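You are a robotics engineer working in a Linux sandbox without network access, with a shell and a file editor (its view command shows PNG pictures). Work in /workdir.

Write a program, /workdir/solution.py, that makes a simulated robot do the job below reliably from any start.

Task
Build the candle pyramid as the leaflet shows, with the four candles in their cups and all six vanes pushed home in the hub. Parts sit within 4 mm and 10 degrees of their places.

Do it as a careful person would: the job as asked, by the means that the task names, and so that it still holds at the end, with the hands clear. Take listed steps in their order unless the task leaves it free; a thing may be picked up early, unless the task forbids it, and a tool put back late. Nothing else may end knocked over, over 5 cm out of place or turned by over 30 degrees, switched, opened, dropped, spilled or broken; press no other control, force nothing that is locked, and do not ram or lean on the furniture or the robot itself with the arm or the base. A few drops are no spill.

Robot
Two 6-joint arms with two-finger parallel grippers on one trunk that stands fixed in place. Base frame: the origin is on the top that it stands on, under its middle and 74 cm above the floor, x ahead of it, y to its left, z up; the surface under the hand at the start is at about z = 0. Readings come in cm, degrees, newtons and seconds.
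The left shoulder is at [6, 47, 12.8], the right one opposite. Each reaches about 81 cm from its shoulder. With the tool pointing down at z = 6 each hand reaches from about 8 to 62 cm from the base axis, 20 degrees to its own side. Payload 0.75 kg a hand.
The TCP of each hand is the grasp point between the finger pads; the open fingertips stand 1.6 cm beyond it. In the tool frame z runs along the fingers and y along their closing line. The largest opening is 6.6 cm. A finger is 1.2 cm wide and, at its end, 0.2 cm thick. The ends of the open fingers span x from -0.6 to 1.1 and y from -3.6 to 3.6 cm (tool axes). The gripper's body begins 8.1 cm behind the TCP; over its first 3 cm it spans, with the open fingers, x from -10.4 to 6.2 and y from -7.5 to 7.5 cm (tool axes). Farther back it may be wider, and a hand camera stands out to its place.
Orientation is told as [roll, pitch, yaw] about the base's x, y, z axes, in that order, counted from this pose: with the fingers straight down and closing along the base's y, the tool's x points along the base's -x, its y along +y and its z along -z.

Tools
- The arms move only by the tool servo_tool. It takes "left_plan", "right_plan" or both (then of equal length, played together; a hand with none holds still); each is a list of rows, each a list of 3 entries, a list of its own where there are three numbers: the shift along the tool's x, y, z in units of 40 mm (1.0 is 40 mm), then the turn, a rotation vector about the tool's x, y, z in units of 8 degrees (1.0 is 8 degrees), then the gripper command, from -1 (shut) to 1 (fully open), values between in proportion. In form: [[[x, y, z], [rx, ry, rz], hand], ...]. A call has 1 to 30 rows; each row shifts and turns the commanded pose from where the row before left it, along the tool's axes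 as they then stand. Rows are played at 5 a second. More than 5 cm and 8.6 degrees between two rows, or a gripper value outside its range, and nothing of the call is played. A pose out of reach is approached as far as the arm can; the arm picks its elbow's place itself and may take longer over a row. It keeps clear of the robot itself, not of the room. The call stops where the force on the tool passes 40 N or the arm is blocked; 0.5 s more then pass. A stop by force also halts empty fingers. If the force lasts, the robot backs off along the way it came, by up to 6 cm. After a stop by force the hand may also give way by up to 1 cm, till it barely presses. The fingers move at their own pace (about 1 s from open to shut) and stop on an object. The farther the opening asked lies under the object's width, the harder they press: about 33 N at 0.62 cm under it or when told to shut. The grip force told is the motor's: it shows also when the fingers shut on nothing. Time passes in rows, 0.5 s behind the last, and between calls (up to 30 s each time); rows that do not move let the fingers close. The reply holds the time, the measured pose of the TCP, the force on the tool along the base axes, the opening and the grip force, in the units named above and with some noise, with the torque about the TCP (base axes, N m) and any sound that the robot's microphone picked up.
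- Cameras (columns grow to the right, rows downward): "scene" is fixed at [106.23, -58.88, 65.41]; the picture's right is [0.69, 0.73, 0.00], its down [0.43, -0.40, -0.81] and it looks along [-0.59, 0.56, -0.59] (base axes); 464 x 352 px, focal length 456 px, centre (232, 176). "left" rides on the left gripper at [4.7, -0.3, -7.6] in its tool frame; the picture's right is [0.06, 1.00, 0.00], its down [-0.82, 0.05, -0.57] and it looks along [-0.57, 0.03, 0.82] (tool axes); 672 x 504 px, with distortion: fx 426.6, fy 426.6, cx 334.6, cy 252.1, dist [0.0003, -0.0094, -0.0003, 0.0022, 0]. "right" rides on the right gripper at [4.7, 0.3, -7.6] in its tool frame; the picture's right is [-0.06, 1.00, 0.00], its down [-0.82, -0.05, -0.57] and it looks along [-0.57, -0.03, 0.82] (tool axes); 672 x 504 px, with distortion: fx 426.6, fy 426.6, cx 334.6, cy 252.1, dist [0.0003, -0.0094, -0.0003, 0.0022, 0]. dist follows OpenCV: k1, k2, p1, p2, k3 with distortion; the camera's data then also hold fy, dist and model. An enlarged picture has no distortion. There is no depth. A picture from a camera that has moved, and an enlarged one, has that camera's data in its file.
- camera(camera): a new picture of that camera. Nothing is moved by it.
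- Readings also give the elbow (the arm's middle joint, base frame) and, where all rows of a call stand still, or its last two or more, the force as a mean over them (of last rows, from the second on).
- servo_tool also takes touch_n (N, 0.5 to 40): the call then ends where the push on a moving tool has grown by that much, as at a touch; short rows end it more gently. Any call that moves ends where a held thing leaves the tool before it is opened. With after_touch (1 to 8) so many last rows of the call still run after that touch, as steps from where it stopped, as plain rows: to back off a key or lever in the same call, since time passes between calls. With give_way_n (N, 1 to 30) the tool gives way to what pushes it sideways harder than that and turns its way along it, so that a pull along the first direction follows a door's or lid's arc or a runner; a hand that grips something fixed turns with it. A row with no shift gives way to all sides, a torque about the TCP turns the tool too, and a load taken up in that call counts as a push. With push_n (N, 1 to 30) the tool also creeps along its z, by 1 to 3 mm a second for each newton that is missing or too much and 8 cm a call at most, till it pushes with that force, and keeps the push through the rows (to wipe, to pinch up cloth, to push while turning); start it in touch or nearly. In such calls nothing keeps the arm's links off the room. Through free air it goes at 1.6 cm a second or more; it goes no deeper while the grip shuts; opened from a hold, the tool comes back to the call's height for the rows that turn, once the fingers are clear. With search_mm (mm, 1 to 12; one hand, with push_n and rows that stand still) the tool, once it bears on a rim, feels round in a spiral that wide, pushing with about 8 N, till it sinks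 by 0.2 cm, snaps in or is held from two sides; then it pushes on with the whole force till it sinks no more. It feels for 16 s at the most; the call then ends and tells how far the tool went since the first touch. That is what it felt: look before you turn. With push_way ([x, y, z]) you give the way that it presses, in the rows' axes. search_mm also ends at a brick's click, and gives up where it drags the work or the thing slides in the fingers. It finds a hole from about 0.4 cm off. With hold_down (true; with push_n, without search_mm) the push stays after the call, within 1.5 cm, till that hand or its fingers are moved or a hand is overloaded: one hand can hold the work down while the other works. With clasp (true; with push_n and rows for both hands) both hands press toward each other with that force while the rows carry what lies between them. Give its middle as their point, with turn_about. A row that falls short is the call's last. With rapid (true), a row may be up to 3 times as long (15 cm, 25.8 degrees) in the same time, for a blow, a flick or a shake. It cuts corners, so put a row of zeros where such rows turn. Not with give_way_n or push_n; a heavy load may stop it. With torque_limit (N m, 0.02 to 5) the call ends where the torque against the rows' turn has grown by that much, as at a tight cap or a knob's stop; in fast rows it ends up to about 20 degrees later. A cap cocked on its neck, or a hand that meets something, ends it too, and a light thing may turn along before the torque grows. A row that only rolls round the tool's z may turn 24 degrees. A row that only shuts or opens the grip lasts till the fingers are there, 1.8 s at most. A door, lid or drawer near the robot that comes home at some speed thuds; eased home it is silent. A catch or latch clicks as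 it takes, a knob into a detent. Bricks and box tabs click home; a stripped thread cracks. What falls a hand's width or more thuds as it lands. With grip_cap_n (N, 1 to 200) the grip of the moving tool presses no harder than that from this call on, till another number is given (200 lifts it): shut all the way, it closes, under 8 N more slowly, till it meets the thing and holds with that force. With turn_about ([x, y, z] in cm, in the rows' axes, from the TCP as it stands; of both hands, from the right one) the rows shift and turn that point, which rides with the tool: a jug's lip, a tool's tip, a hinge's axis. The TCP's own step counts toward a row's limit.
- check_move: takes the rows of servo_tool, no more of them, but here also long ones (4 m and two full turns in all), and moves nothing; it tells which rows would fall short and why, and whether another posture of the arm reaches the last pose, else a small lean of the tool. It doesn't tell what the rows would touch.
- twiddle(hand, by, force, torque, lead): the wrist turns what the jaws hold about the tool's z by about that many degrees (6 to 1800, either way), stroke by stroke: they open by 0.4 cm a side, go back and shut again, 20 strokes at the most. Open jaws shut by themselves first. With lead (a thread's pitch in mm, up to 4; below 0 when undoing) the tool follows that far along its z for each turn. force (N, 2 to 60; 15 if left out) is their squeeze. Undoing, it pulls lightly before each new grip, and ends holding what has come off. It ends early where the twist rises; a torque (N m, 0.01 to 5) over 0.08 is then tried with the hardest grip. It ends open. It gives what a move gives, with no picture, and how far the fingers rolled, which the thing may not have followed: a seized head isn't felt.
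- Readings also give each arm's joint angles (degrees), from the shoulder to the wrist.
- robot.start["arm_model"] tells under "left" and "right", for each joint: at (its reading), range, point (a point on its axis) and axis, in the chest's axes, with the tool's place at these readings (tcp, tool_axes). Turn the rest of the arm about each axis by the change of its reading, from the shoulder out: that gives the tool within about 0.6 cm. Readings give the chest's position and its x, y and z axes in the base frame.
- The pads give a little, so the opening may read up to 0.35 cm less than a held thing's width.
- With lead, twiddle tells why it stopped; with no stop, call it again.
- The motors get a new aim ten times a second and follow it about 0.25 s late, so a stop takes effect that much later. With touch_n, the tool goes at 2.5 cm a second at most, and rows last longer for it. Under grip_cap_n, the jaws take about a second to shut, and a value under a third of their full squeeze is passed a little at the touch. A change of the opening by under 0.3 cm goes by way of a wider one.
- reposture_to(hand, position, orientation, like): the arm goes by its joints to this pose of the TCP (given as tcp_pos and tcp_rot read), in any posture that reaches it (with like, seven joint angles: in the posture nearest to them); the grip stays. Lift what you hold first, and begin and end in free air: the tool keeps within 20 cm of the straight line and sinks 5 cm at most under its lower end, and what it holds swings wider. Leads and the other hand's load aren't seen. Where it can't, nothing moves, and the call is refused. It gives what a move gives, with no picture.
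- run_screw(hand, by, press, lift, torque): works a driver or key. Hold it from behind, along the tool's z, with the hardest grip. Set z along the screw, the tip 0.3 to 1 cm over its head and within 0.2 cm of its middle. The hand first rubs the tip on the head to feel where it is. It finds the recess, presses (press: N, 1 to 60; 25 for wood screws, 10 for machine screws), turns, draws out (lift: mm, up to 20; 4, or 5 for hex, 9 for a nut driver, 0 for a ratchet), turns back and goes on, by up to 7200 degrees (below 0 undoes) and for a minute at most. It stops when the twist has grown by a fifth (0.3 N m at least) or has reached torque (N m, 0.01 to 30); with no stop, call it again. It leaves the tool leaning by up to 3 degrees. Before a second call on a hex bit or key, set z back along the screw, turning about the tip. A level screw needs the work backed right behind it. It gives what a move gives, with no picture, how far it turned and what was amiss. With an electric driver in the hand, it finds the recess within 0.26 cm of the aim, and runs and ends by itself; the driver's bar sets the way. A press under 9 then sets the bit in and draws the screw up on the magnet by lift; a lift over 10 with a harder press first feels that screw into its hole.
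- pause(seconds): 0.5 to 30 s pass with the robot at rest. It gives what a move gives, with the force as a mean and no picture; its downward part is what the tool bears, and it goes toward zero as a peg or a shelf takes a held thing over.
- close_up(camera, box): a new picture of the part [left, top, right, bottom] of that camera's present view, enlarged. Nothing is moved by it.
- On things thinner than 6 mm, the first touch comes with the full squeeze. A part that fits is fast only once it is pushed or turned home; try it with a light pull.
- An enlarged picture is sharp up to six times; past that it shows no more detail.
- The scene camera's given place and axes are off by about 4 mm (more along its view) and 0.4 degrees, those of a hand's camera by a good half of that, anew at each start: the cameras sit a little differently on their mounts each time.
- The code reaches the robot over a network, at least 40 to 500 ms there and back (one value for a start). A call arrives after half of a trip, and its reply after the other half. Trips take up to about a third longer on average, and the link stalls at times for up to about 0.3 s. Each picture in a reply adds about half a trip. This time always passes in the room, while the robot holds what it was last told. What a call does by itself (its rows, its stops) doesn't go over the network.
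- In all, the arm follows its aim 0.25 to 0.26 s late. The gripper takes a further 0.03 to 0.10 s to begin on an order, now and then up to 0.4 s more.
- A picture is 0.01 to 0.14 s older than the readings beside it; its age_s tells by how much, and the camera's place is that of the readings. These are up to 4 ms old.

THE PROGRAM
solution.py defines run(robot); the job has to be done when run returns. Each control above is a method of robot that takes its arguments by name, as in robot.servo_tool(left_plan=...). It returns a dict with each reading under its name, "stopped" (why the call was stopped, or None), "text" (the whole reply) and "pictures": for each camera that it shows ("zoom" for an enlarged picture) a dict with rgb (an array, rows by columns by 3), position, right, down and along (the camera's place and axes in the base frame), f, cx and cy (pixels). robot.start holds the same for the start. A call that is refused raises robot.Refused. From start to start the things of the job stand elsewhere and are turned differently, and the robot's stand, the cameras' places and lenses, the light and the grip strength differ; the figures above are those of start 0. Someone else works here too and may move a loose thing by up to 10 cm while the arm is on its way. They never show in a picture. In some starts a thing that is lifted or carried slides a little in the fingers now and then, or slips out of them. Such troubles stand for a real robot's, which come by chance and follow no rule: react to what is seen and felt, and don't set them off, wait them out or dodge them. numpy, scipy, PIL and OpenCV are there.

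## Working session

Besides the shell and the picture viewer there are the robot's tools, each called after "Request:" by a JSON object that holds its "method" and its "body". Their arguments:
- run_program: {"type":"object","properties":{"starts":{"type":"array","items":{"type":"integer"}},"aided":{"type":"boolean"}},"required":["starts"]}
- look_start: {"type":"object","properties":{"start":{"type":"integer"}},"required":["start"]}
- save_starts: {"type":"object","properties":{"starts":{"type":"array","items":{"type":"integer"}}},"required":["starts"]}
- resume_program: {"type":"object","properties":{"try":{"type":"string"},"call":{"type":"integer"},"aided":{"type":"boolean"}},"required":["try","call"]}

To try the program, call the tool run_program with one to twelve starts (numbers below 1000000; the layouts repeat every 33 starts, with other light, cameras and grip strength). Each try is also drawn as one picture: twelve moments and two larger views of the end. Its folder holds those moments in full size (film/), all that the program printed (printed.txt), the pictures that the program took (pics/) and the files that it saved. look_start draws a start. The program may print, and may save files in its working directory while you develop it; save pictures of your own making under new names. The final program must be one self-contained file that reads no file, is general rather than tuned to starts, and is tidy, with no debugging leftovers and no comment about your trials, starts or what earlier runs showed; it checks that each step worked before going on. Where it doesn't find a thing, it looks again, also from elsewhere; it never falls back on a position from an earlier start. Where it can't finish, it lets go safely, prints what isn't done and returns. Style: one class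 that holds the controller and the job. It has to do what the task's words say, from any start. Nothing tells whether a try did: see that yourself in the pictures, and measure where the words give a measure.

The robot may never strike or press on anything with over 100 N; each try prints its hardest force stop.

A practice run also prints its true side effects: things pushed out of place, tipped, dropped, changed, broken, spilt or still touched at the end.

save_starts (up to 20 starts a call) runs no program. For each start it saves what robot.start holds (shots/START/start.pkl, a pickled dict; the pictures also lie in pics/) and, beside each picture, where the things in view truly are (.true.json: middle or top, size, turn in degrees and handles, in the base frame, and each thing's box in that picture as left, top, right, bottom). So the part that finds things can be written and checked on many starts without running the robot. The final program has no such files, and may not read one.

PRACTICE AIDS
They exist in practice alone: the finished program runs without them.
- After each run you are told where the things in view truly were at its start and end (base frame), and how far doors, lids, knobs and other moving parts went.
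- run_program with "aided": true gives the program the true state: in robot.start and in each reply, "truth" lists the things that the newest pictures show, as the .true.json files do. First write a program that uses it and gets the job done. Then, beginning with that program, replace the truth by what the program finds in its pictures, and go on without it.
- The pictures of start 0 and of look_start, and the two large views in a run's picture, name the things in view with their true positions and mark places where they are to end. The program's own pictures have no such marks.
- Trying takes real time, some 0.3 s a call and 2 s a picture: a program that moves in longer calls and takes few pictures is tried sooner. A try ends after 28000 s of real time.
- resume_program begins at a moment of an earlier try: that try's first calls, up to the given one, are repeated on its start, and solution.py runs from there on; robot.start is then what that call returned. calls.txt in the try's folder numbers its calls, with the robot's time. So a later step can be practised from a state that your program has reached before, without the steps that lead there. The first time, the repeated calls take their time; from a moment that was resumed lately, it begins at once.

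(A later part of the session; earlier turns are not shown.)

```bash
cd /workdir; sed -n 1641,2045p /tmp/final.py
```

```text
                keep[keep] = np.isfinite(strain(self.postures(arm, hands[keep])))
                keep[keep] = self.roughly_clear(hands[keep], station.bounds)
                ks, gs, hands = ks[keep], gs[keep], hands[keep]
                stops = hands, hands @ shift(z=-BACK_OFF), hands.copy()
                stops[2][:, :3, 3] += station.ways[ks]
                postures = np.array([self.postures(arm, T) for T in stops])
                strains, smooth = strain(postures), np.abs(postures - postures[0]).max((0, 2), initial=0) < 65
                failed = sum(norm((hands - T) * (2, 2, 2, 1), axis=(1, 2)) < 1.2 for T in station.body.shunned)
                cost = (strains.max(0) + strains[0]) / 2 + 1.5 * failed + station.costs[ks]
                costs[ks, gs] = np.where(smooth, cost, np.inf)
            station.options[arm, id(grips)] = Record(costs=costs, checked=set(), grips=grips)
        return station.options[arm, id(grips)]

    def cramp(self, arm, station, k, grips, grip):
        """The cost of what little room a hand has that comes to a part at one pose of a station and goes its way."""
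        hand, gap = hand_for(station, k, grips, grip), opening_for(station, k, grips, grip)
        own, way, ease = boxes([(station.body.model, station.poses[k])]), station.ways[k], np.inf
        for back in (0, 1.2, 2.6, BACK_OFF):
            T = hand @ shift(z=-back)
            if grips.least and not grips.hooks[grip]:
                ease = min(ease, 2 * (distances(own, carry(T, hand_points(gap)), 2) / HAND_ROOM).min())
            if ease < grips.least:
                return np.inf
            ease = min(ease, (self.spaces(arm, self.postures(arm, T), gap, station.bounds) / HAND_ROOM).min())
        for part in np.linspace(1, 0, int(norm(way) / 2) + 2, endpoint=False):
            if ease < grips.least:
                return np.inf
            q = self.postures(arm, shift(*way * part) @ hand)
            ease = min(ease, (self.spaces(arm, q, grips.widths[grip], station.bounds) / HAND_ROOM).min())
        if station.skews[k]:
            points = carry(hand @ inverse(grips.poses[grip]), outline_points(station.body.model))
            points[:, 2] = np.maximum(points[:, 2], BOARD_TOP + .6)
            ease = min(ease, distances(station.bounds, points).min() * 8)
        return 4 * max(1 - ease / 4.5, 0) ** 2 if ease >= grips.least else np.inf

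    def easiest(self, arm, station, grips, grip, limit):
        """The cheapest of a station's poses for a grip, with its cost; the room is checked only as far as needed."""
        options = self.options(arm, station, grips)
        costs = options.costs[:, grip]
        while True:
            k = costs.argmin()
            if costs[k] >= limit or (k, grip) in options.checked:
                return k, float(costs[k])
            costs[k] += self.cramp(arm, station, k, grips, grip)
            options.checked.add((k, grip))

    def plan_carry(self, start, goal, limit):
        """The best way for one hand to bring a part from one station to another, if one costs less than limit."""
        grips, plan = start.body.kind.grips, None
        for arm in self.arms:
            takes = self.options(arm, start, grips).costs.min(0) + grips.costs
            if takes.min() >= limit:
                continue
            puts = self.options(arm, goal, grips).costs.min(0) + np.where(grips.seats | (not goal.seats), 0, np.inf)
            for grip in np.argsort(takes + puts):
                if takes[grip] + puts[grip] >= limit:
                    break
                i, take = self.easiest(arm, start, grips, grip, limit - puts[grip] - grips.costs[grip])
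                take += grips.costs[grip]
                if take + puts[grip] < limit:
                    k, put = self.easiest(arm, goal, grips, grip, limit - take)
                    if take + put < limit:
                        limit = take + put
                        plan = Record(arm=arm, start=start, first=i, goal=goal, last=k, grip=grip, cost=limit)
        return plan

    def rests(self, body, extra=(), as_it_lies=False):
        """Stations on the board where a part can be put down for the time being, those for both hands first.

        It is to lie as such parts usually do, or also as it does now. The yoke may be left to fall flat."""
        sort, board, found, given = body.kind, self.place(self.board), [], []
        bounds = boxes([(other.model, self.relative(other, self.board)) for other in self.parts + [self.stand]
                        if other.known and other is not body])
        period = sort.period if sort is VANE else min(sort.period, 180)
        turns = [turn(EZ, yaw) @ sort.rests[0] for yaw in range(0, period, 30)]
        if as_it_lies and (body.local @ sort.alike)[:, 2, :3].dot(sort.rests[0][2]).max() < .9:
            turns += [turn(EZ, yaw) @ body.local[:3, :3] for yaw in range(0, 360, 30)]
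        for way, R in enumerate(turns):
            outline = carry(lying(sort.model, R), outline_points(sort.model))
            for x, y in product(np.arange(-14, 13, 1.5), np.arange(-16, 37, 1.5)):
                points = outline + (x, y, 0)
                room = distances(bounds, points).min()
                if room > .8 and (np.abs(points[:, :2] - (0, 11)) < (15.5, 28)).all():
                    far = max(norm(carry(board, (x, y, 0)) - arm.shoulder) for arm in self.arms)
                    found.append((max(far - 66, 0) + 1.5 * (5 - room) + 4 * max(1.8 - room, 0), way, x, y))
        leans = (0, 50, -50) if sort is YOKE else (0,)
        for _, way, x, y in sorted(found):
            if all(way != other or norm((x - a, y - b)) > 2.5 for other, a, b in given):
                given.append((way, x, y))
                places = [shift(x, y) @ lying(sort.model, turns[way] @ turn(EX, lean)) @ sort.alike for lean in leans]
                costs = np.repeat(np.abs(leans) / 8, len(sort.alike))
                rest = self.station(body, self.board, np.concatenate(places), (0, 0, 3), costs, extra=extra)
                rest.settled = self.lying_at(body, self.board, places[0], extra) if sort is YOKE else rest
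                yield rest

    def plan_relay(self, start, rests, goals, limit):
        """The move that brings a part to a rest with a better grip for some goal, if both moves cost less than limit."""
        plan = None
        for count, rest in enumerate(rests):
            if limit < 1.5 or count > np.interp(limit, (3, 5, 10, 22, 25), (4, 25, 120, 160, 500)):
                break
            first = self.plan_carry(start, rest, limit)
            for goal in goals if first else ():
                second = self.plan_carry(rest.settled, goal, min(limit - first.cost, AWKWARD - 1))
                if second:
                    plan, plan.then, limit = first, second, first.cost + second.cost - .3
        return plan

    def plan_detour(self, body, goal, extra=()):
        """The first of up to three moves that bring a part to a goal from wherever and however it lies."""
        start = self.source(body, skewed=True)
        onward = (rest for rest in islice(self.rests(body, extra), 200) if self.plan_carry(rest.settled, goal, 10.))
        return self.plan_relay(start, self.rests(body, extra, True), [goal, *islice(onward, 10)], 25.)

    # ------------------------------------------------------------ moving

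    def rows(self, arm, aims):
        """The servo's rows that take an arm's command through these postures."""
        rows = []
        for q in aims:
            whole = offset(*tool_pose(arm.shoulder, np.array([arm.aim, q])))
            count = int(max(norm(whole[:3]) / 4.2, np.degrees(norm(whole[3:])) / 7.5)) + 1
            poses = tool_pose(arm.shoulder, np.linspace(arm.aim, q, count + 1))
            for step in map(offset, poses, poses[1:]):
                rows.append([(step[:3] / 4).tolist(), (np.degrees(step[3:]) / 8).tolist(), 2 * arm.opening / WIDEST - 1])
            arm.aim = q
        return rows

    def play(self, arm, aims, **options):
        """Commands an arm through some postures, and notices if it is stopped or loses what it holds."""
        if arm.adrift:
            self.anchor(arm)
        rows = self.rows(arm, aims)
        for first in range(0, len(rows), 30):
            arm.adrift = True
            stopped = self.read(self.robot.servo_tool(**{arm.name + '_plan': rows[first:first + 30]}, **options))['stopped']
            arm.adrift = bool(stopped)
            self.feel_loads()
            if stopped:
                raise Trouble(f'a move was stopped: {stopped}')

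    def feel_loads(self):
        for arm in self.arms:
            if arm.held and arm.gap < .35:
                body, arm.held, arm.opening, arm.adrift = arm.held, None, arm.release, True
                self.lose(body)
                still = {arm.name + '_plan': [[[0] * 3, [0] * 3, 2 * arm.opening / WIDEST - 1]]}
                for _ in range(2):
                    self.read(self.robot.servo_tool(**still))
                raise Trouble(f'the {body.name} slipped out of the fingers')

    def neutral(self, arm):
        """The command under which an arm stays where it is without pushing."""
        return arm.q - lag(arm.q, 0) - arm.bias

    def anchor(self, arm):
        """Sends an arm to where it is, so that its command is known exactly again."""
        arm.aim, arm.adrift = self.neutral(arm), False
        T = tool_pose(arm.shoulder, arm.aim)
        self.read(self.robot.reposture_to(hand=arm.name, position=T[:3, 3].tolist(), orientation=told_turn(T),
                                          like=self.reply[arm.name + '_joint angles']))

    def follow(self, arm, postures, learning=.15):
        """Takes the joints through some postures; each is commanded ahead by its sag and its friction. A share of
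        what is missed at the end goes into later commands."""
        aims, reached, way = [], arm.q, np.zeros(6)
        for q in postures:
            moves = np.abs(q - reached) > .06
            way, reached = np.where(moves, np.sign(q - reached), way), np.where(moves, q, reached)
            aims.append(q - lag(q, way) - arm.bias)
        self.play(arm, aims)
        arm.bias += learning * np.clip(arm.q - reached, -1, 1)

    def go(self, arm, goal, insist=True):
        """Takes an arm to a posture by a clear way; if need be, the other arm is parked first."""
        path = self.route(arm, goal) if np.isfinite(goal).all() else None
        if path is None and insist and not self.other(arm).held:
            self.park(self.other(arm), insist=False)
            return self.go(arm, goal, insist=False)
        if path is None:
            raise Trouble(f'the {arm.name} arm finds no clear way')
        postures = []
        for a, b in zip([arm.q] + path, path):
            steps = np.linspace(0, 1, int(travel(b - a) / 2.7) + 4)[1:, None]
            postures += list(a + (b - a) * (steps - .12 * np.sin(2 * np.pi * steps)))
        self.follow(arm, postures)

    def trace(self, arm, poses, learning=.15):
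        """Takes the hand through some poses that lie near each other."""
        postures = self.postures(arm, np.array(poses))
        if not ((np.abs(np.diff(postures, axis=0, prepend=[arm.q])) < 25).all()
                and (postures > JOINT_LOW - 9).all() and (postures < JOINT_HIGH + 4).all()):
            raise Trouble(f'the {arm.name} arm cannot go straight there')
        stand = boxes([(self.stand.model, self.place(self.stand))])
        now, then = (self.spaces(arm, q, arm.gap, stand, 0).min() for q in (arm.q, postures[-1]))
        if then < min(now, 0):
            raise Trouble(f"the {arm.name} arm would touch the leaflet's stand")
        self.follow(arm, postures, learning)

    def slide(self, arm, T, step=.8, learning=.15):
        """Takes the hand to a pose on a straight line."""
        start = self.place(arm.hand)
        whole = offset(start, T)
        parts = np.linspace(0, 1, int(max(norm(whole[:3]), 12 * norm(whole[3:])) / step) + 2)[1:]
        self.trace(arm, [start @ nudge(whole * part) for part in parts], learning)

    def home_in(self, arm, T, back, points, across, within, tries=3):
        """Takes the hand to a pose, again and again from a little way back, till some of its points are no
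        farther off than within; across weighs the directions."""
        for count in range(tries):
            if count:
                self.slide(arm, shift(*back) @ T, learning=0)
            self.slide(arm, T, .4, learning=.5 / (1 + count / 2))
            misses = (carry(self.place(arm.hand), points) - carry(T, points)) @ across
            if norm(misses, axis=1).max() < within:
                break

    def set_fingers(self, arm, opening, force=200):
        if arm.adrift:
            self.anchor(arm)
        arm.opening = opening
        self.play(arm, [arm.aim], grip_cap_n=force)

    def park(self, arm, insist=True):
        goal = self.postures(arm, pose(aim(-20 * arm.side, 80), (28, 36 * arm.side, 30)))
        if travel(goal - arm.q) > 4:
            self.go(arm, goal, insist)

    def reach(self, arm, poses):
        """Takes the hand to the first of some poses that it is going to work at, with the other arm out of the way."""
        other, postures = self.other(arm), self.postures(arm, np.array(poses))
        bounds = boxes(self.arm_solids(other))
        if np.isfinite(postures).all() and min(self.spaces(arm, q, WIDEST, bounds).min() for q in postures) < 3:
            self.park(other)
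        self.go(arm, postures[0])

    def viewpoints(self, arm, spots, subjects, doubt=np.eye(3), way=EZ):
        """Postures in which an arm's camera shows some spots, the best first: those with a free view that leaves
        the least of a doubt about their place across a way."""
        middle, eye = spots.mean(0), arm.camera.local[:3, 3]
        spots = np.concatenate([spots + 1.2 * side for side in (*np.eye(3), *-np.eye(3))])
        hands = np.array([pose(aim(azimuth, slope + 17), middle - aim(azimuth, slope)[:, 2] * distance) @ shift(*-eye)
                          for azimuth in range(-135, 136, 15) for slope in (10, 22, 35, 50) for distance in (27, 34, 42)])
        postures = self.postures(arm, hands)
        solids, bounds = self.solids([arm, *subjects]), self.obstacles([arm])
        across, rated = np.eye(3) - np.outer(way, way), []
        for q, hand, cost in zip(postures, hands, strain(postures)):
            if cost < 3 and hand[2, 3] > 12:
                place = carry(hand, eye)
                ray = unit(middle - place)
                slices = gather_slices([(model, shift(*-place) @ T) for model, T in solids])
                shown = 1 - hidden(spots - place, slices).mean()
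                left = np.linalg.inv(np.linalg.inv(doubt) + shown ** 2 * (np.eye(3) - .99 * np.outer(ray, ray)) / .025 ** 2)
                effort = cost / 3 + travel(q - arm.q) / 80
                rated.append((50 * np.sqrt(np.trace(across @ left)) + 3 * (1 - shown) + effort, q))
        for _, q in sorted(rated, key=lambda pair: pair[0]):
            if self.spaces(arm, q, WIDEST, bounds).min() >= 3:
                yield q

    def observe(self, arm, tried, *wanted):
        """Takes an arm to the best of its viewpoints that it has not tried yet. False if there is none."""
        fresh = (q for q in self.viewpoints(arm, *wanted) if all(travel(q - old) > 10 for old in tried))
        for q in islice(fresh, 4):
            tried.append(q)
            if travel(q - arm.q) < 4:
                return True
            if self.route(arm, q):
                self.go(arm, q, insist=False)
                return True
        return False

    # ------------------------------------------------------------ making sure of things

    def middle(self, body):
        return carry(self.place(body), body.model.middle)

    def rotor(self):
        return [body for body in self.of_kind(VANE) if body.seat]

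    def pinned(self, body):
        """Whether a part of the frame is kept in its seat by a later one."""
        return bool(body.seat) and any(sort is body.kind and self.of_kind(later)[0].seat for sort, later in PINS)

    def unseat(self, body):
        if body.seat:
            body.seat.part = None
        body.stuck_in, body.seat = body.seat, None
        self.attach(body, self.board)

    def lose(self, body):
        """Gives up a part's place; the camera that put it there has to be surer to put it there again."""
        for vane in self.rotor() if body is self.hub else ():
            self.lose(vane)
        self.unseat(body)
        self.refuted.append((body.kind, body.finder, carry(body.local, body.model.middle)))
        body.known, body.stuck_in = False, None

    def check(self, body, views=1, seen=None):
        """Looks at a part from one side after another, till it is seen more often than missed. False if it is not there."""
        seen, tried = list(seen or self.look(self.scene, [body])), []
        for arm in sorted(self.arms, key=lambda arm: norm(self.middle(body) - arm.shoulder)) * 2:
            unsure = -3 < seen.count(True) - seen.count(False) < views
            if unsure and not arm.held and self.observe(arm, tried, self.middle(body)[None], [body]):
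                seen += self.look(arm.camera, [body])
        return seen.count(True) >= seen.count(False)

    def find_rotor(self, camera):
        """Follows the hub round; as its sockets look alike, the vanes tell which of them is which."""
        hub = self.hub
        self.loosen(hub, self.slack(hub) + spread(0, (0, 0, 10)))
        view = self.picture(camera, self.middle(hub) + [(x, y, z) for x, y, z in product((-10, 10), (-10, 10), (-3, 3))])
        if self.track(view, camera, hub):
            def score(T):
                hub.local = T
                fits = [self.try_fit(view, camera, vane, slack=self.slack(vane) / 2) for vane in self.rotor()]
                return sum(max(fit.score - .6, 0) for fit in fits if fit)

            turns = hub.local @ spins(60)
            scores = [score(turns[0]) + .1]
            if scores[0] < .2 * len(self.rotor()) + .05:
                scores += [score(T) for T in turns[1:]]
            hub.local = turns[np.argmax(scores)]
            for vane in self.rotor():
                self.track(view, camera, vane)

    def search_all(self, view, camera, region):
        """Looks for all missing parts: where the board holds them ready, in the next seats, and lying about."""
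        for sort in KINDS:
            seats = [seat for seat in self.open_seats() if seat.kind is sort]
            for T in STORES.get(sort.name, []) + [inverse(self.place(self.board)) @ self.home(seat) for seat in seats]:
                for body in self.missing(sort)[:1]:
                    self.adopt(view, camera, sort, [self.try_place(view, camera, body, T, False)], .72)
        for thorough in (False, True):
            for sort in KINDS:
                self.search(view, camera, sort, region, thorough)

    def find_missing(self, scene=True):
        """Searches with the scene camera, and then with the hands' cameras from one place after another.

        Two parts at one place are one that was counted twice."""
        foot, tried = self.foot.local, []
        for pair in combinations(self.parts, 2):
            first, twin = sorted(pair, key=lambda body: body.parent is self.board)
            if first.known and twin.known and first.kind is twin.kind and norm(self.middle(first) - self.middle(twin)) < .7:
                self.lose(twin)
        if scene and not all(body.known for body in self.parts):
            for arm in self.arms:
                self.park(arm)
            self.search_all(self.panorama(), self.scene, WORK_PLACE)
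        for (x, y), arm in product(((0, 6), (0, 28), (-17, 32), (12, 12), (-14, 12), (8, 38)), self.arms):
            spot = np.array([(x, y * arm.side, 2.)]) + self.random.uniform(-3, 3, 3) * (1, 1, 0)
            wanted = not all(body.known for body in self.parts)
            if wanted and not arm.held and self.observe(arm, tried, carry(self.place(self.board), spot), []):
                view = self.picture(arm.camera)
                for body in self.parts:
                    if body.known and norm(self.relative(body, self.board)[:3, 3] - spot) < 22:
                        self.track(view, arm.camera, body)
                self.search_all(view, arm.camera, spot + list(product((-17, 17), (-17, 17), (-2, 6))))
        if self.seats and foot[:3, 0] @ self.foot.local[:3, 0] < 0:
            self.foot.local = self.foot.local @ spin(EZ, 180)

    def census(self):
        """Checks on every part, and finds those that are no longer where they were."""
        for arm in self.arms:
            self.park(arm)
        if self.hub.seat:
            self.find_rotor(self.scene)
        view, doubtful = self.panorama(), []
        for body in self.parts:
            if body.known and body.parent.name != 'hand':
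                self.stir(body, .15)
                if self.track(view, self.scene, body) is False or body.failures >= 1:
                    doubtful.append(body)
        for body in sorted(reversed(doubtful), key=lambda body: body is not self.foot):
            self.stir(body, min(body.failures, 2))
            if body.known and not self.pinned(body) and not self.check(body, views=1 + (body.failures >= 1)):
                self.lose(body)
                if body is self.foot:
                    self.find_missing()
        self.find_missing()

    def misfit(self, body, seat):
        """How far a part is from sitting well in a seat; up to 1 is well. Of the hub and what is pinned only the
        height counts, and the hub tells it for the shaft that it hides."""
        if self.pinned(body) or (body.seat and body is self.hub):
            body = self.hub if body.kind is SHAFT else body
            return abs(self.middle(body)[2] - carry(self.home(body.seat), body.model.middle)[2]) / .36
        poses = inverse(self.home(seat)) @ self.place(body) @ body.kind.alike
        return min(max(norm(carry(T, seat.tips) - seat.tips, axis=1).max() / .36, angle_between(T[:3, 2], EZ) / 9)
                   for T in poses)

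    def review(self, bodies):
        """Checks that seated parts sit well. One that does not is to be seated anew, unless it carries others."""
        bodies = [body for body in bodies if not (body.kind is SHAFT and self.hub.seat)]
        for body in bodies:
            self.loosen(body, self.slack(body) / 4)
        looks = [self.look(camera, bodies) for camera in (self.scene, self.left.camera, self.right.camera)]
        for body, seen in zip(bodies, zip(*looks)):
            if not body.seat or self.pinned(body) or (True in seen and self.misfit(body, body.seat) < 1):
                continue
            if body.kind in (HUB, VANE):
                self.find_rotor(self.scene)
            self.loosen(body, self.slack(body))
            if not self.check(body, views=3):
                self.lose(body)
```

```bash
cd /workdir; sed -n 2046,2330p /tmp/final.py
```

```text
                raise Trouble(f'the {body.name} has left its seat')
            if self.misfit(body, body.seat) > 1 and not (body is self.hub and self.rotor()):
                self.unseat(body)
                raise Trouble(f'the {body.name} does not sit well')

    # ------------------------------------------------------------ handling a part

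    def grasp(self, plan, force):
        """Shuts the fingers on a part as planned. False if it has been moved, so that a new plan is needed."""
        arm, body = plan.arm, plan.start.body
        grips, planned = body.kind.grips, self.place(body)
        tool = plan.tool = inverse(planned) @ hand_for(plan.start, plan.first, grips, plan.grip)
        arm.opening = arm.release = opening_for(plan.start, plan.first, grips, plan.grip)
        self.reach(arm, [planned @ tool @ shift(z=-back) for back in (BACK_OFF, 0)])
        self.loosen(body, self.slack(body) / 3)
        seen = [self.look(camera, [body])[0] for camera in (arm.camera, self.scene)]
        if seen.count(True) <= seen.count(False) and not self.check(body, seen=seen):
            self.lose(body)
            raise Trouble(f'the {body.name} is not where it was')
        hand = self.place(body) @ tool
        moved = offset(planned @ tool, hand)
        if norm(moved[:3]) > 1 or norm(moved[3:]) > .17:
            return False
        if seen.count(True) <= seen.count(False):
            self.reach(arm, [hand @ shift(z=-back) for back in (BACK_OFF, 0)])
            self.look(arm.camera, [body])
            hand = self.place(body) @ tool
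        back, tips = -.7 * hand[:3, 2], [(.4, 0, 1.7)]
        self.home_in(arm, hand @ shift(z=-3), back, tips, np.eye(3), .3, tries=2)
        self.home_in(arm, hand, back, tips, np.eye(3), .2, tries=4)
        if abs(plan.start.skews[plan.first]) > 20:
            self.set_fingers(arm, 0, 6)
        self.set_fingers(arm, 0, force)
        if not -.4 < arm.gap - grips.widths[plan.grip] < .3:
            body.shunned, body.finder = body.shunned + [hand], None
            self.open_hand(arm)
            raise Trouble(f'the fingers did not get a good hold of the {body.name}')
        return True

    def take(self, plan):
        """Picks a part up as planned. False if it has been moved."""
        arm, body = plan.arm, plan.start.body
        if not self.grasp(plan, GRIP_FORCE.get(body.name, 200)):
            return False
        held, gripping = body.kind.grips.poses[plan.grip], self.place(arm.hand)
        expected, axes = self.place(body) @ plan.tool @ inverse(held), twists(held)
        local, swung = inverse(gripping) @ expected, bool(plan.start.skews[plan.first])
        arm.source = [] if swung or body.seat or body.stuck_in else [self.station(body, None, expected[None], (0, 0, 3))]
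        arm.gripped, arm.hooked = shift(y=-(local @ held)[1, 3]) @ local, body.kind.grips.hooks[plan.grip]
        self.unseat(body)
        self.put(body, arm.hand, arm.gripped, axes @ spread((.15, .03, .15), (2, 4, 2)) @ axes.T)
        arm.held, arm.tries, body.stuck_in = body, 0, None
        self.slide(arm, shift(*plan.start.ways[plan.first]) @ gripping)
        seen = self.look(arm.camera, [body])
        if not seen[0] and not self.check(body, seen=seen + self.look(self.scene, [body])):
            if swung:
                self.put_down(arm)
            else:
                self.slide(arm, gripping, learning=0)
                self.let_go(arm, self.board)
            raise Trouble(f'the {body.name} does not lie in the fingers as it should')
        return True

    def open_hand(self, arm):
        """Opens the fingers and draws them back; the hand leans a little where the arm is too short for that."""
        self.set_fingers(arm, arm.release)
        ends = self.place(arm.hand) @ shift(z=-BACK_OFF) @ [spin(EY, lean) for lean in (0, 4, -4, 8, -8)]
        self.slide(arm, ends[np.argmax(self.postures(arm, ends)[:, 2] > JOINT_LOW[2] - 4)])

    def let_go(self, arm, parent):
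        """Leaves the held part to a parent, and draws the hand back."""
        body, arm.held = arm.held, None
        self.attach(body, parent)
        self.loosen(body, spread(.12, 2.5))
        self.open_hand(arm)

    def best_place(self, arm, station, local):
        """Which of a station's poses suits a part that lies so in the hand; None if none does."""
        grips = grip_table([[(inverse(local), (0, 0, 0, 1), arm.gap, arm.release, 0, arm.hooked)]])
        grips.least = 0  # the part is in the hand already, so any room will do
        k, cost = self.easiest(arm, station, grips, 0, 30)
        return k if cost < 30 else None

    def choose_rest(self, arm, stations):
        """The pose at which to leave the held part, and whether it has to be lowered as it was gripped."""
        for station in chain(stations, islice(self.rests(arm.held), 200), arm.source):
            for local in (arm.held.local, arm.gripped):
                k = self.best_place(arm, station, local)
                if k is not None:
                    return station.poses[k], local is not arm.held.local
        raise Trouble(f'there is no place to put the {arm.held.name} down')

    def put_down(self, arm, stations=()):
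        """Puts the held part down at the first of these stations that suits, or else at any free place.

        One that has tipped too far in the fingers tips back as it lands."""
        body, (T, tipped) = arm.held, self.choose_rest(arm, stations)

        def hand(height):
            return shift(z=height) @ T @ inverse(arm.gripped if tipped else body.local)

        droop = np.subtract(*(carry(U, body.model.corners)[:, 2].min() for U in (T, hand(0) @ body.local)))
        self.reach(arm, [hand(3 + max(droop, 0)), hand(0)])
        self.loosen(body, self.slack(body) / 3)
        self.loosen(self.board, spread((0, 0, .03), 0))
        for camera in (arm.camera, self.scene):
            self.look(camera, [body])
        self.home_in(arm, hand(.6), EZ / 2, [(0, 0, 0)], np.eye(3), .3, tries=2)
        landed = self.place(arm.hand)[2, 3] > hand(1)[2, 3]
        if not landed:
            self.slide(arm, hand(-.25), .3, learning=0)
        if tipped:
            self.put(body, arm.hand, arm.gripped, self.slack(body))
        self.let_go(arm, self.board)
        body.finder = None
        if True not in [self.look(camera, [body])[0] for camera in (arm.camera, self.scene)] and not self.check(body):
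            self.lose(body)
            self.find_missing()

    def home(self, seat):
        """Where a seat's part belongs, going by the parts that carry it."""
        T = self.place(seat.parent) @ seat.local
        bearers = seat.stages[0][1]
        if seat.kind not in (YOKE, SHAFT, HUB) or not all(body.seat for body in bearers):
            return T
        if seat.kind is YOKE:
            ends = [(0, 0, TENON), (0, 0, POST_LENGTH - TENON)]
            a, b = (max(carry(self.place(post), ends), key=lambda end: end[2]) for post in bearers)
            return pose(tilt(T[:3, 0], (a - b) * np.sign((a - b) @ T[:3, 0])) @ T[:3, :3], (a + b) / 2)
        bearing = carry(self.place(self.foot), (0, 0, 1.6))
        return pose(tilt(T[:3, 2], self.middle(bearers[0]) - bearing), bearing) @ shift(*-bearing) @ T

    def way_out(self, seat):
        return self.home(seat)[:3, :3] @ seat.way

    def hand_at(self, arm, seat, height):
        """The hand's pose that has the held part this far short of its seat."""
        return self.home(seat) @ shift(*seat.way * height) @ inverse(arm.held.local)

    def shortfall(self, body, seat):
        """How far a part is short of its seat, and how far off the way to it."""
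        misses = carry(inverse(self.home(seat)) @ self.place(body), seat.tips) - seat.tips
        heights = misses @ seat.way
        return heights.max(), norm(misses - np.outer(heights, seat.way), axis=1).max()

    def watch(self, arm, seat, stage, within, first=False):
        """Looks at a held part and what it is to enter, from more and more sides, till it is known to about within
        how they stand to each other. The other hand's camera helps; at first it has to come and look."""
        body, helper, (height, bearers) = arm.held, self.other(arm), stage
        spots, way = carry(self.home(seat), seat.tips + height * seat.way), self.way_out(seat)
        shown = [body] + [bearer for bearer in bearers if bearer.kind is YOKE]
        corners = [carry(self.place(member), member.model.corners) for member in shown]
        points = np.concatenate([*corners, spots + 2.5, spots - 2.5])
        bodies, tried = [*bearers, body], [] if first else [helper.q]

        def look(*cameras):
            for camera in cameras:
                self.look(camera, bodies, points)
            rates = [self.spot_rates(body, bearer, self.middle(bearer) if bearer.kind is YOKE else
                                     min(spots, key=lambda spot: norm(spot - self.middle(bearer)))) for bearer in bearers]
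            return max((rate @ self.doubt @ rate.T for rate in rates), key=np.trace)

        for member in bodies:
            self.stir(member, .1 if member is self.foot else .25)
        doubt = look(arm.camera, self.scene, *[helper.camera] * (not first))
        for count in range(4):
            along = way @ doubt @ way
            if tried and max(np.trace(doubt) - along, 2 * along) < (within * (1 + count / 3)) ** 2:
                return
            if self.observe(helper, tried, spots, bodies, doubt, way):
                before, doubt = doubt, look(helper.camera)
                if np.trace(doubt) > 1.5 * np.trace(before):
                    doubt = look(arm.camera, self.scene)
        if np.trace(doubt) > .4 ** 2:
            raise Trouble(f'the {body.name} cannot be seen well enough at its seat')

    def enter(self, arm, seat, stage):
        """Aims the held part at an opening and tries it lightly, again and again till it is seen to have gone in."""
        body, height = arm.held, stage[0]
        for count in range(8):
            way, tips = self.way_out(seat), carry(body.local, seat.tips)
            self.slide(arm, self.hand_at(arm, seat, height + .9))
            if count % 2 == 0 and (count or stage is not seat.stages[0]) or (count and seat.kind is VANE):
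                self.watch(arm, seat, stage, .05 if count else .065)
            self.home_in(arm, self.hand_at(arm, seat, height + .35), way / 2, tips, np.eye(3) - np.outer(way, way), .13, 4)
            self.slide(arm, self.hand_at(arm, seat, height - .6), .3, learning=0)
            if self.shortfall(body, seat)[0] < height - .25:
                self.watch(arm, seat, stage, .16)
                short, aside = self.shortfall(body, seat)
                if short < height - .25 and aside < .35:
                    return
        raise Trouble(f'the {body.name} does not go in')

    def insert(self, arm, seat):
        """Brings the held part into a seat, pushes it home, and lets go once it is seen to be there."""
        body, clear = arm.held, seat.stages[0][0] + 1.5
        self.reach(arm, [self.hand_at(arm, seat, clear), self.hand_at(arm, seat, 0)])
        self.watch(arm, seat, seat.stages[0], .06, first=True)
        outside = self.place(arm.hand)
        try:
            for stage in seat.stages:
                self.enter(arm, seat, stage)
            for count in range(4):
                if count:
                    self.slide(arm, self.hand_at(arm, seat, self.shortfall(body, seat)[0] + .3), .3, learning=0)
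                self.slide(arm, self.hand_at(arm, seat, -.3), .3, learning=0)
                self.watch(arm, seat, seat.stages[-1], .16)
                if self.shortfall(body, seat)[0] < .22:
                    break
            else:
                raise Trouble(f'the {body.name} does not go home')
        except Trouble:
            self.slide(arm, outside) if arm.held else self.open_hand(arm)
            raise
        seat.part, body.seat = body, seat
        self.let_go(arm, seat.parent)

    def plan_turn(self, angle):
        """An arm and the poses of its hand that turn the hub by a vane, its blade loosely between the open fingers.

        These point along the vane toward the hub, or from over the hub outward."""
        centre, lead = self.middle(self.hub), 7 * np.sign(angle)
        turns = np.r_[np.linspace(0, angle + lead, int(abs(angle) / 4) + 4), angle + lead / 2, angle]
        around, choices = self.obstacles([*self.arms, self.hub, *self.rotor()]), []
        slopes = [(-1, pitch) for pitch in (25, 35, 50, 65, 80)] + [(1, pitch) for pitch in (50, 65, 80)]
        for vane, arm, (outward, pitch), share in product(self.rotor(), self.arms, slopes, (1, .5)):
            tip = carry(self.place(vane), (5.9 + outward / np.tan(np.radians(pitch)), 0, 0)) - 1.3 * EZ - centre
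            azimuths = heading(outward * tip) + angle / 2 + share * (turns - angle / 2)
            poses = [pose(aim(azimuth, pitch), centre + turn(EZ, a) @ tip) @ shift(-.37, 0, -1.72)
                     for a, azimuth in zip(turns, azimuths)]
            poses = [poses[0] @ shift(z=-BACK_OFF), *poses, poses[-1] @ shift(z=-BACK_OFF)]
            postures = self.postures(arm, np.array(poses))
            if np.abs(np.diff(postures, axis=0)).max() < 20:
                cost = strain(postures).max() + travel(postures[0] - arm.q) / 60 - share + (outward > 0 or pitch < 30)
                choices.append((cost, arm, poses, postures))
        for cost, arm, poses, postures in sorted(choices, key=lambda choice: choice[0]):
            rooms = chain((self.clearance(arm, q, BLADE_GAP, self.obstacles(self.arms)) for q in postures[:2]),
                          (self.clearance(arm, q, BLADE_GAP, around) - 1 for q in postures[::2]))
            if cost < 12 and all(room > .15 for room in rooms):
                return Record(arm=arm, poses=poses, angle=angle)

    def turn_rotor(self, angles):
        """Turns the hub toward the first of some angles that it can, if need be only half way. False if it cannot."""
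        steps = (self.plan_turn(share * float(np.clip(angle, -70, 70))) for share in (1, .5) for angle in angles)
        plan = next(filter(None, steps), None)
        if not plan:
            return False
        arm, poses = plan.arm, plan.poses
        arm.opening = BLADE_GAP
        self.reach(arm, poses[::2])
        self.home_in(arm, poses[0] @ shift(z=1), -poses[0][:3, 2], [(0, 0, 1.7)], np.eye(3), .35, tries=2)
        self.slide(arm, poses[1])
        self.hub.local = self.hub.local @ spin(EZ, plan.angle)
        self.trace(arm, poses[2:-1])
        self.slide(arm, poses[-1])
        self.find_rotor(self.scene)
        return True

    def lean(self):
        """How the hub's middle stands beside the plumb line through the foot's."""
        return (self.middle(self.hub) - self.middle(self.foot)) * (1, 1, 0)

    def drag(self, body, local, force):
        """Grips a body where it stands, and draws it to a pose nearby in its parent's axes. False if it does not."""
        way = self.place(body.parent)[:3, :3] @ (local - body.local)[:3, 3]
        station = self.station(body, body, body.kind.alike, way)
        plan = self.plan_carry(station, station, 25.)
        if not plan or not self.grasp(plan, force):
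            return False
        hand, body.local = self.relative(plan.arm.hand, body), local
        self.slide(plan.arm, self.place(body) @ hand, .3)
        self.open_hand(plan.arm)
        return True

    def straighten(self):
        """Draws the loose frame upright by the hub, which stays down on the shaft; a little farther for its play."""
        self.straightened += 1
        self.find_rotor(self.scene)
        foot, facing = self.place(self.foot), heading(self.place(self.hub)[:3, 0])
        upright = pose(turn(EZ, facing), foot[:3, 3] + HUB_HEIGHT * EZ - .15 * unit(self.lean()))
        self.drag(self.hub, inverse(foot) @ upright, 8)
        for body in self.parts:
            self.loosen(body, self.slack(body) * (4 if body.kind in (POST, YOKE, SHAFT) else .5))
        self.review(self.seated())
```

```bash
cd /workdir; sed -n 2331,2620p /tmp/final.py
```

```text
    # ------------------------------------------------------------ the job

    def start_up(self):
        """Finds the parts, and learns from the hands' cameras how far off the arms' readings are."""
        for arm in self.arms:
            self.park(arm)
        self.survey()
        seen = {body: [] for body in self.parts}
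        for arm, near in product(self.arms, (False, True)):
            if near:
                self.observe(arm, [], self.middle(self.foot if self.foot.known else self.board)[None], [self.foot])
            view = self.picture(arm.camera)
            self.track(view, arm.camera, arm.hand)
            known = [body for body in self.parts if body.known]
            result = known and self.try_fit(view, arm.camera, self.board, known)
            if result and result.score > .45:
                self.take_fit(result)
                for body in known:
                    seen[body].append(self.track(view, arm.camera, body))
        for body, verdicts in seen.items():
            if verdicts.count(False) > 1 and True not in verdicts:
                self.lose(body)
        self.find_missing(scene=False)
        if not self.foot.known:
            raise Trouble('the foot is not to be found')
        self.plan_seats()

    def seat(self, sort, local, stages, turns=np.eye(4)[None], tips=((0, 0, 0),), parent=None):
        """A place for a part. Its stages tell how far short of it the part meets each opening, and whose that is."""
        return Record(kind=sort, parent=parent or self.foot, local=local, stages=stages, turns=turns, part=None,
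                      tips=np.array(tips, float), way=EX if sort is VANE else EZ)

    def plan_seats(self):
        """The seats in the leaflet's order."""
        foot, hub, posts = [self.foot], [self.hub], self.of_kind(POST)
        turntable, yoke = self.of_kind(TURNTABLE), self.of_kind(YOKE)

        def far_first(places):
            return sorted(places, key=lambda T: -norm(carry(self.place(self.foot), T[:3, 3]) - self.right.shoulder))

        sockets, cups = [shift(x, 0, 1.72) for x in (-POST_X, POST_X)], [shift(x, y, 1.7) for x, y in CUPS]
        self.seats = [
            self.seat(TURNTABLE, shift(z=1.6), [(1, foot)], spins(10)),
            *[self.seat(POST, T, [(TENON, foot)], spins(10)) for T in far_first(sockets)],
            self.seat(YOKE, shift(z=14.1), [(TENON, posts)], spins(180), [(-POST_X, 0, 0), (POST_X, 0, 0)]),
            self.seat(SHAFT, shift(z=1.6), [(13.7, yoke), (4.4, turntable)], spins(10)),
            *[self.seat(CANDLE, T, [(1.3, foot)], spins(6)) for T in far_first(cups)],
            self.seat(HUB, shift(z=HUB_HEIGHT), [(HUB_BORE, yoke)], spins(10)),
            *[self.seat(VANE, T, [(TENON, hub)], tips=[(-TENON, 0, 0)], parent=self.hub) for T in SOCKETS]]

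    def open_seats(self):
        """The seat that is next; of the vanes' seats, any may be."""
        seats = [seat for seat in self.seats if not seat.part]
        return seats if seats and seats[0].kind is VANE else seats[:1]

    def seated(self):
        return [seat.part for seat in self.seats if seat.part]

    def loose(self, sort):
        return [body for body in self.of_kind(sort) if body.known and not body.seat]

    def source(self, body, extra=(), skewed=False):
        """The station at which a part lies now; one that is in a seat has to leave it the way it came."""
        seat = body.seat or body.stuck_in
        if seat:
            way = self.way_out(seat) * (seat.stages[0][0] + 1.5)
            return self.station(body, body, body.kind.alike, way, without=[seat.parent], extra=extra)
        self.settle(body)
        return self.lying_at(body, body, body.kind.alike, extra, skewed)

    def goal(self, body, seats, without=(), extra=()):
        """The station of some seats. A part had best be turned as the leaflet draws it, the hub as suits the vanes."""
        choices = [(seat, T) for seat in seats for T in seat.turns]
        homes = {seat: self.home(seat) @ shift(.3 * (seat.kind is VANE)) for seat in seats}
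        poses = np.array([homes[seat] @ T for seat, T in choices])
        yaws, costs = np.array([heading(T[:3, 0]) for T in poses]), 0.
        if body.kind in (TURNTABLE, POST):
            off = np.abs(wrap(yaws - heading(self.place(self.foot)[:3, 0]), 90 if body.kind is POST else 180))
            costs = np.minimum(off, 15) / (5 if body.kind is POST else 10)
        elif body.kind is HUB and self.wished is not None:
            costs = np.abs(wrap(yaws - self.wished, 60)) / 8
        ways = [homes[seat][:3, :3] @ seat.way * (seat.stages[0][0] + 1.5) for seat, _ in choices]
        station = self.station(body, None, poses, ways, costs, without, extra)
        station.seats = choices
        return station

    def plan_direct(self, bodies, seats, limit, **options):
        """The best move that brings one of some parts straight to one of some seats."""
        best = None
        for body in sorted(bodies, key=lambda body: (body.failures, abs(self.middle(body)[1]))):
            plan = self.plan_carry(self.source(body), self.goal(body, seats, **options), limit - 1.5 * body.failures)
            if plan:
                best, limit = plan, plan.cost + 1.5 * body.failures - .5
        return best

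    def plan_swap(self, bodies, seat):
        """The next move by way of another seat of the kind, which serves as a rest that both hands get at."""
        for other in self.seats:
            if other.kind is seat.kind is not VANE and other is not seat:
                guests = [other.part] if other.part else []
                first = self.plan_direct(bodies, [other], AWKWARD, without=guests)
                if first and self.plan_carry(first.goal, self.goal(first.start.body, [seat], guests), AWKWARD):
                    return self.plan_direct(guests, [seat], 20.) if guests else first

    def plan_move(self, bodies, seats, **options):
        """The best move toward some seats: straight there, or to a place where a part can be gripped better."""
        plan = self.plan_direct(bodies, seats, AWKWARD + 3 * max(body.relays for body in bodies), **options)
        body = plan.start.body if plan else min(bodies, key=lambda body: body.failures)
        limit = plan.cost + 1.5 * body.failures - DETOUR * (1 + body.relays) if plan else 22.
        goal = self.goal(body, seats, **options)
        plan = (self.plan_relay(self.source(body), self.rests(body), [goal], limit) or plan
                or self.plan_swap(bodies, seats[0]) or self.plan_detour(body, goal)
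                or self.plan_direct(bodies, seats, 2 * AWKWARD, **options))
        if not plan:
            body.failures, self.prepared = body.failures + 1, [sort for sort in self.prepared if sort is not FOOT]
            raise Trouble(f'no hand can bring the {body.name} to its seat')
        return plan

    def plan_vane(self):
        """The best move of a vane if the hub could be turned at will; notes the heading that its socket should have."""
        seats = [self.seat(VANE, shift(z=HUB_HEIGHT) @ T @ SOCKETS[0], [(TENON, [])]) for T in spins(10)]
        plan = self.plan_move(self.loose(VANE), seats, without=[self.hub, *self.rotor()])
        last = plan if plan.goal.seats else plan.then
        self.wished = heading(last.goal.poses[last.last][:3, 0])
        return plan

    def frame_costs(self, sort, local):
        """The cost of getting at the open seats of a kind once the earlier parts stand, if the foot had this pose."""
        body = min(self.of_kind(sort), key=lambda body: bool(body.seat))
        seats = [seat for seat in self.seats if seat.kind is sort and not seat.part]
        lying_now, self.foot.local = self.foot.local, local
        goals = [self.goal(body, [seat], extra=self.earlier(sort)) for seat in seats]
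        self.foot.local = lying_now
        places = [shift(x, y) @ lying(sort.model, turn(EZ, yaw)) @ T
                  for x, y, yaw in product((-10, 0), (-20, 0, 20), range(0, 180, 30)) for T in sort.alike[:2]]
        anywhere = self.station(body, self.board, np.array(places), (0, 0, 3), without=self.parts)
        plans = [self.plan_carry(anywhere if sort is YOKE else goal, goal, 20.) for goal in goals]
        return max((plan.cost if plan else 20. for plan in plans), default=0.)

    def set_foot(self):
        """Turns the foot a little if the frame would bar the way to a cup, and draws it a little nearer if the
        hands would not get the yoke onto the posts."""
        foot, T = self.foot, self.foot.local
        if self.frame_costs(CANDLE, T) > 7:
            T = min((T @ spin(EZ, angle) for angle in (-8, 8, -14, 14, -20, 20)),
                    key=lambda T: max(self.frame_costs(CANDLE, T), 4) + angle_between(T[:3, 0], foot.local[:3, 0]) / 5)
        others = self.obstacles([foot, self.board, *self.seated(), *self.arms])
        outline = carry(self.place(self.board) @ T, outline_points(FOOT.model))
        nearer = [T] + [shift(-way) @ T for way in (1.5, 3, 4.5)
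                        if self.pulled + way < 4.6 and distances(others, outline - way * EX).min() > .5]
        T = next((T for T in nearer if self.frame_costs(YOKE, T) < 2.2), nearer[-1])
        if T is foot.local or foot.relays >= 3:
            return self.prepared.append(FOOT)
        way, foot.relays = norm(offset(foot.local, T)[:3]), foot.relays + 1
        if self.drag(foot, T, 200):
            self.pulled += way
            self.loosen(foot, self.slack(foot))
            self.check(foot, views=2)

    def earlier(self, sort):
        """The models and poses of the parts that are seated before those of a kind."""
        return [(seat.kind.model, self.home(seat)) for seat in takewhile(lambda seat: seat.kind is not sort, self.seats)]

    def prepare(self, sort):
        """Brings a part within easy reach, if the growing pyramid would bar the way to it."""
        earlier = self.earlier(sort)
        for body in self.loose(sort):
            goal = self.goal(body, [self.seats[len(earlier)]], extra=earlier)
            late = self.plan_carry(self.source(body, earlier), goal, AWKWARD)
            limit = late.cost - DETOUR * (1 + body.relays) if late else 22.
            plan = self.plan_relay(self.source(body), self.rests(body, earlier), [goal], limit)
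            plan = plan if plan or late else self.plan_detour(body, goal, earlier)
            if plan and body.relays < 3 and body.failures < 4:
                return self.carry_out(plan)
        self.prepared.append(sort)

    def carry_out(self, plan):
        """Makes a planned move. False if the part turns out to lie elsewhere."""
        arm, body = plan.arm, plan.start.body
        body.failures += 1
        if not self.take(plan):
            body.failures -= .7
            return False
        if plan.goal.seats:
            self.place_held(arm, plan.goal)
        else:
            self.put_down(arm, [plan.goal])
            body.relays += 1
        body.failures, body.shunned = 0, []
        return True

    def place_held(self, arm, goal):
        """Seats the part in a hand and checks it; puts it down if this grip has not served."""
        body, k = arm.held, self.best_place(arm, goal, arm.held.local)
        arm.tries += 1
        if k is None or arm.tries > 2:
            return self.put_down(arm)
        seat, turned = goal.seats[k]
        seat.local = seat.local @ turned
        self.insert(arm, seat)
        last = all(other.part for other in self.seats if other.kind is seat.kind)
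        self.review(self.seated() if last else [member for member in seat.stages[0][1] if member.seat] + [body])

    def advance(self):
        """Does the next thing that the job needs."""
        seats = self.open_seats()
        sort, bodies = seats[0].kind, self.loose(seats[0].kind)
        for arm in self.arms:
            if arm.held:
                return self.place_held(arm, self.goal(arm.held, seats)) if arm.held.kind is sort else self.put_down(arm)
        if not bodies or not self.foot.known:
            raise Trouble(f'the {sort.name if self.foot.known else FOOT.name} is not to be found')
        for body, seat in product(bodies, seats):
            if self.misfit(body, seat) < 1 and not body.stuck_in:
                seat.part, body.seat = body, seat
                return self.attach(body, seat.parent)
        for early in (FOOT, YOKE, HUB):
            if early not in self.prepared:
                return self.set_foot() if early is FOOT else self.prepare(early)
        if sort is HUB and self.loose(VANE):
            self.plan_vane()
        return self.next_vane(bodies, seats) if sort is VANE else self.carry_out(self.plan_move(bodies, seats))

    def next_vane(self, bodies, seats):
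        """Moves a vane, or first brings an empty socket to where a hand gets at it."""
        plan = self.plan_vane()
        if plan.goal.seats:
            plan = self.plan_direct(bodies, seats, plan.cost + 1.5 * plan.start.body.failures + 2.5)
        angles = sorted((wrap(self.wished - heading(self.home(seat)[:3, 0])) for seat in seats), key=abs)
        angles = [angle for angle in angles[:2] if abs(angle) < abs(angles[0]) + 35]
        if not plan and abs(angles[0]) > 6:
            if not self.rotor():
                return self.unseat(self.hub)
            if self.turn_rotor(angles):
                return
        if norm(self.lean()) > (1.2 if plan else .4) and not self.straightened:
            return self.straighten()
        return self.carry_out(plan or self.plan_move(bodies, seats))

    def build(self):
        """Works till every seat is filled, or till nothing has come of many tries."""
        most, setbacks, steps, troubled = 0, 0, 0, False
        while setbacks < 8 and steps < 16:
            steps += 1
            try:
                if not self.seats:
                    self.start_up()
                elif troubled:
                    self.census()
                elif self.open_seats():
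                    self.advance()
                elif norm(self.lean()) > .22 + .03 * self.straightened and self.straightened < 3:
                    self.straighten()
                else:
                    return
                troubled = False
            except (Trouble, self.robot.Refused) as trouble:
                setbacks, troubled, self.last_trouble = setbacks + 1, True, trouble
            filled = len(self.seated())
            if filled > most:
                most, setbacks, steps, self.straightened = filled, 0, 0, 0

    def finish(self):
        """Frees the hands, takes them clear and tells what is not done."""
        for arm, action in product(self.arms, (self.put_down, self.park)):
            try:
                if arm.held or action == self.park:
                    action(arm)
            except (Trouble, self.robot.Refused) as trouble:
                print(f'The {arm.name} hand is not clear: {trouble}.')
        undone = [seat.kind.name for seat in self.seats if not seat.part or self.misfit(seat.part, seat) > 1.1]
        if self.hub.seat and norm(self.lean()) > .4:
            undone.append('setting the frame upright')
        if undone or not self.seats:
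            print(f'Not done: {", ".join(undone) or "everything"}. Last trouble: {self.last_trouble}.')
        else:
            print('The pyramid is built.')


def run(robot):
    builder = PyramidBuilder(robot)
    try:
        builder.build()
    finally:
        builder.finish()
```

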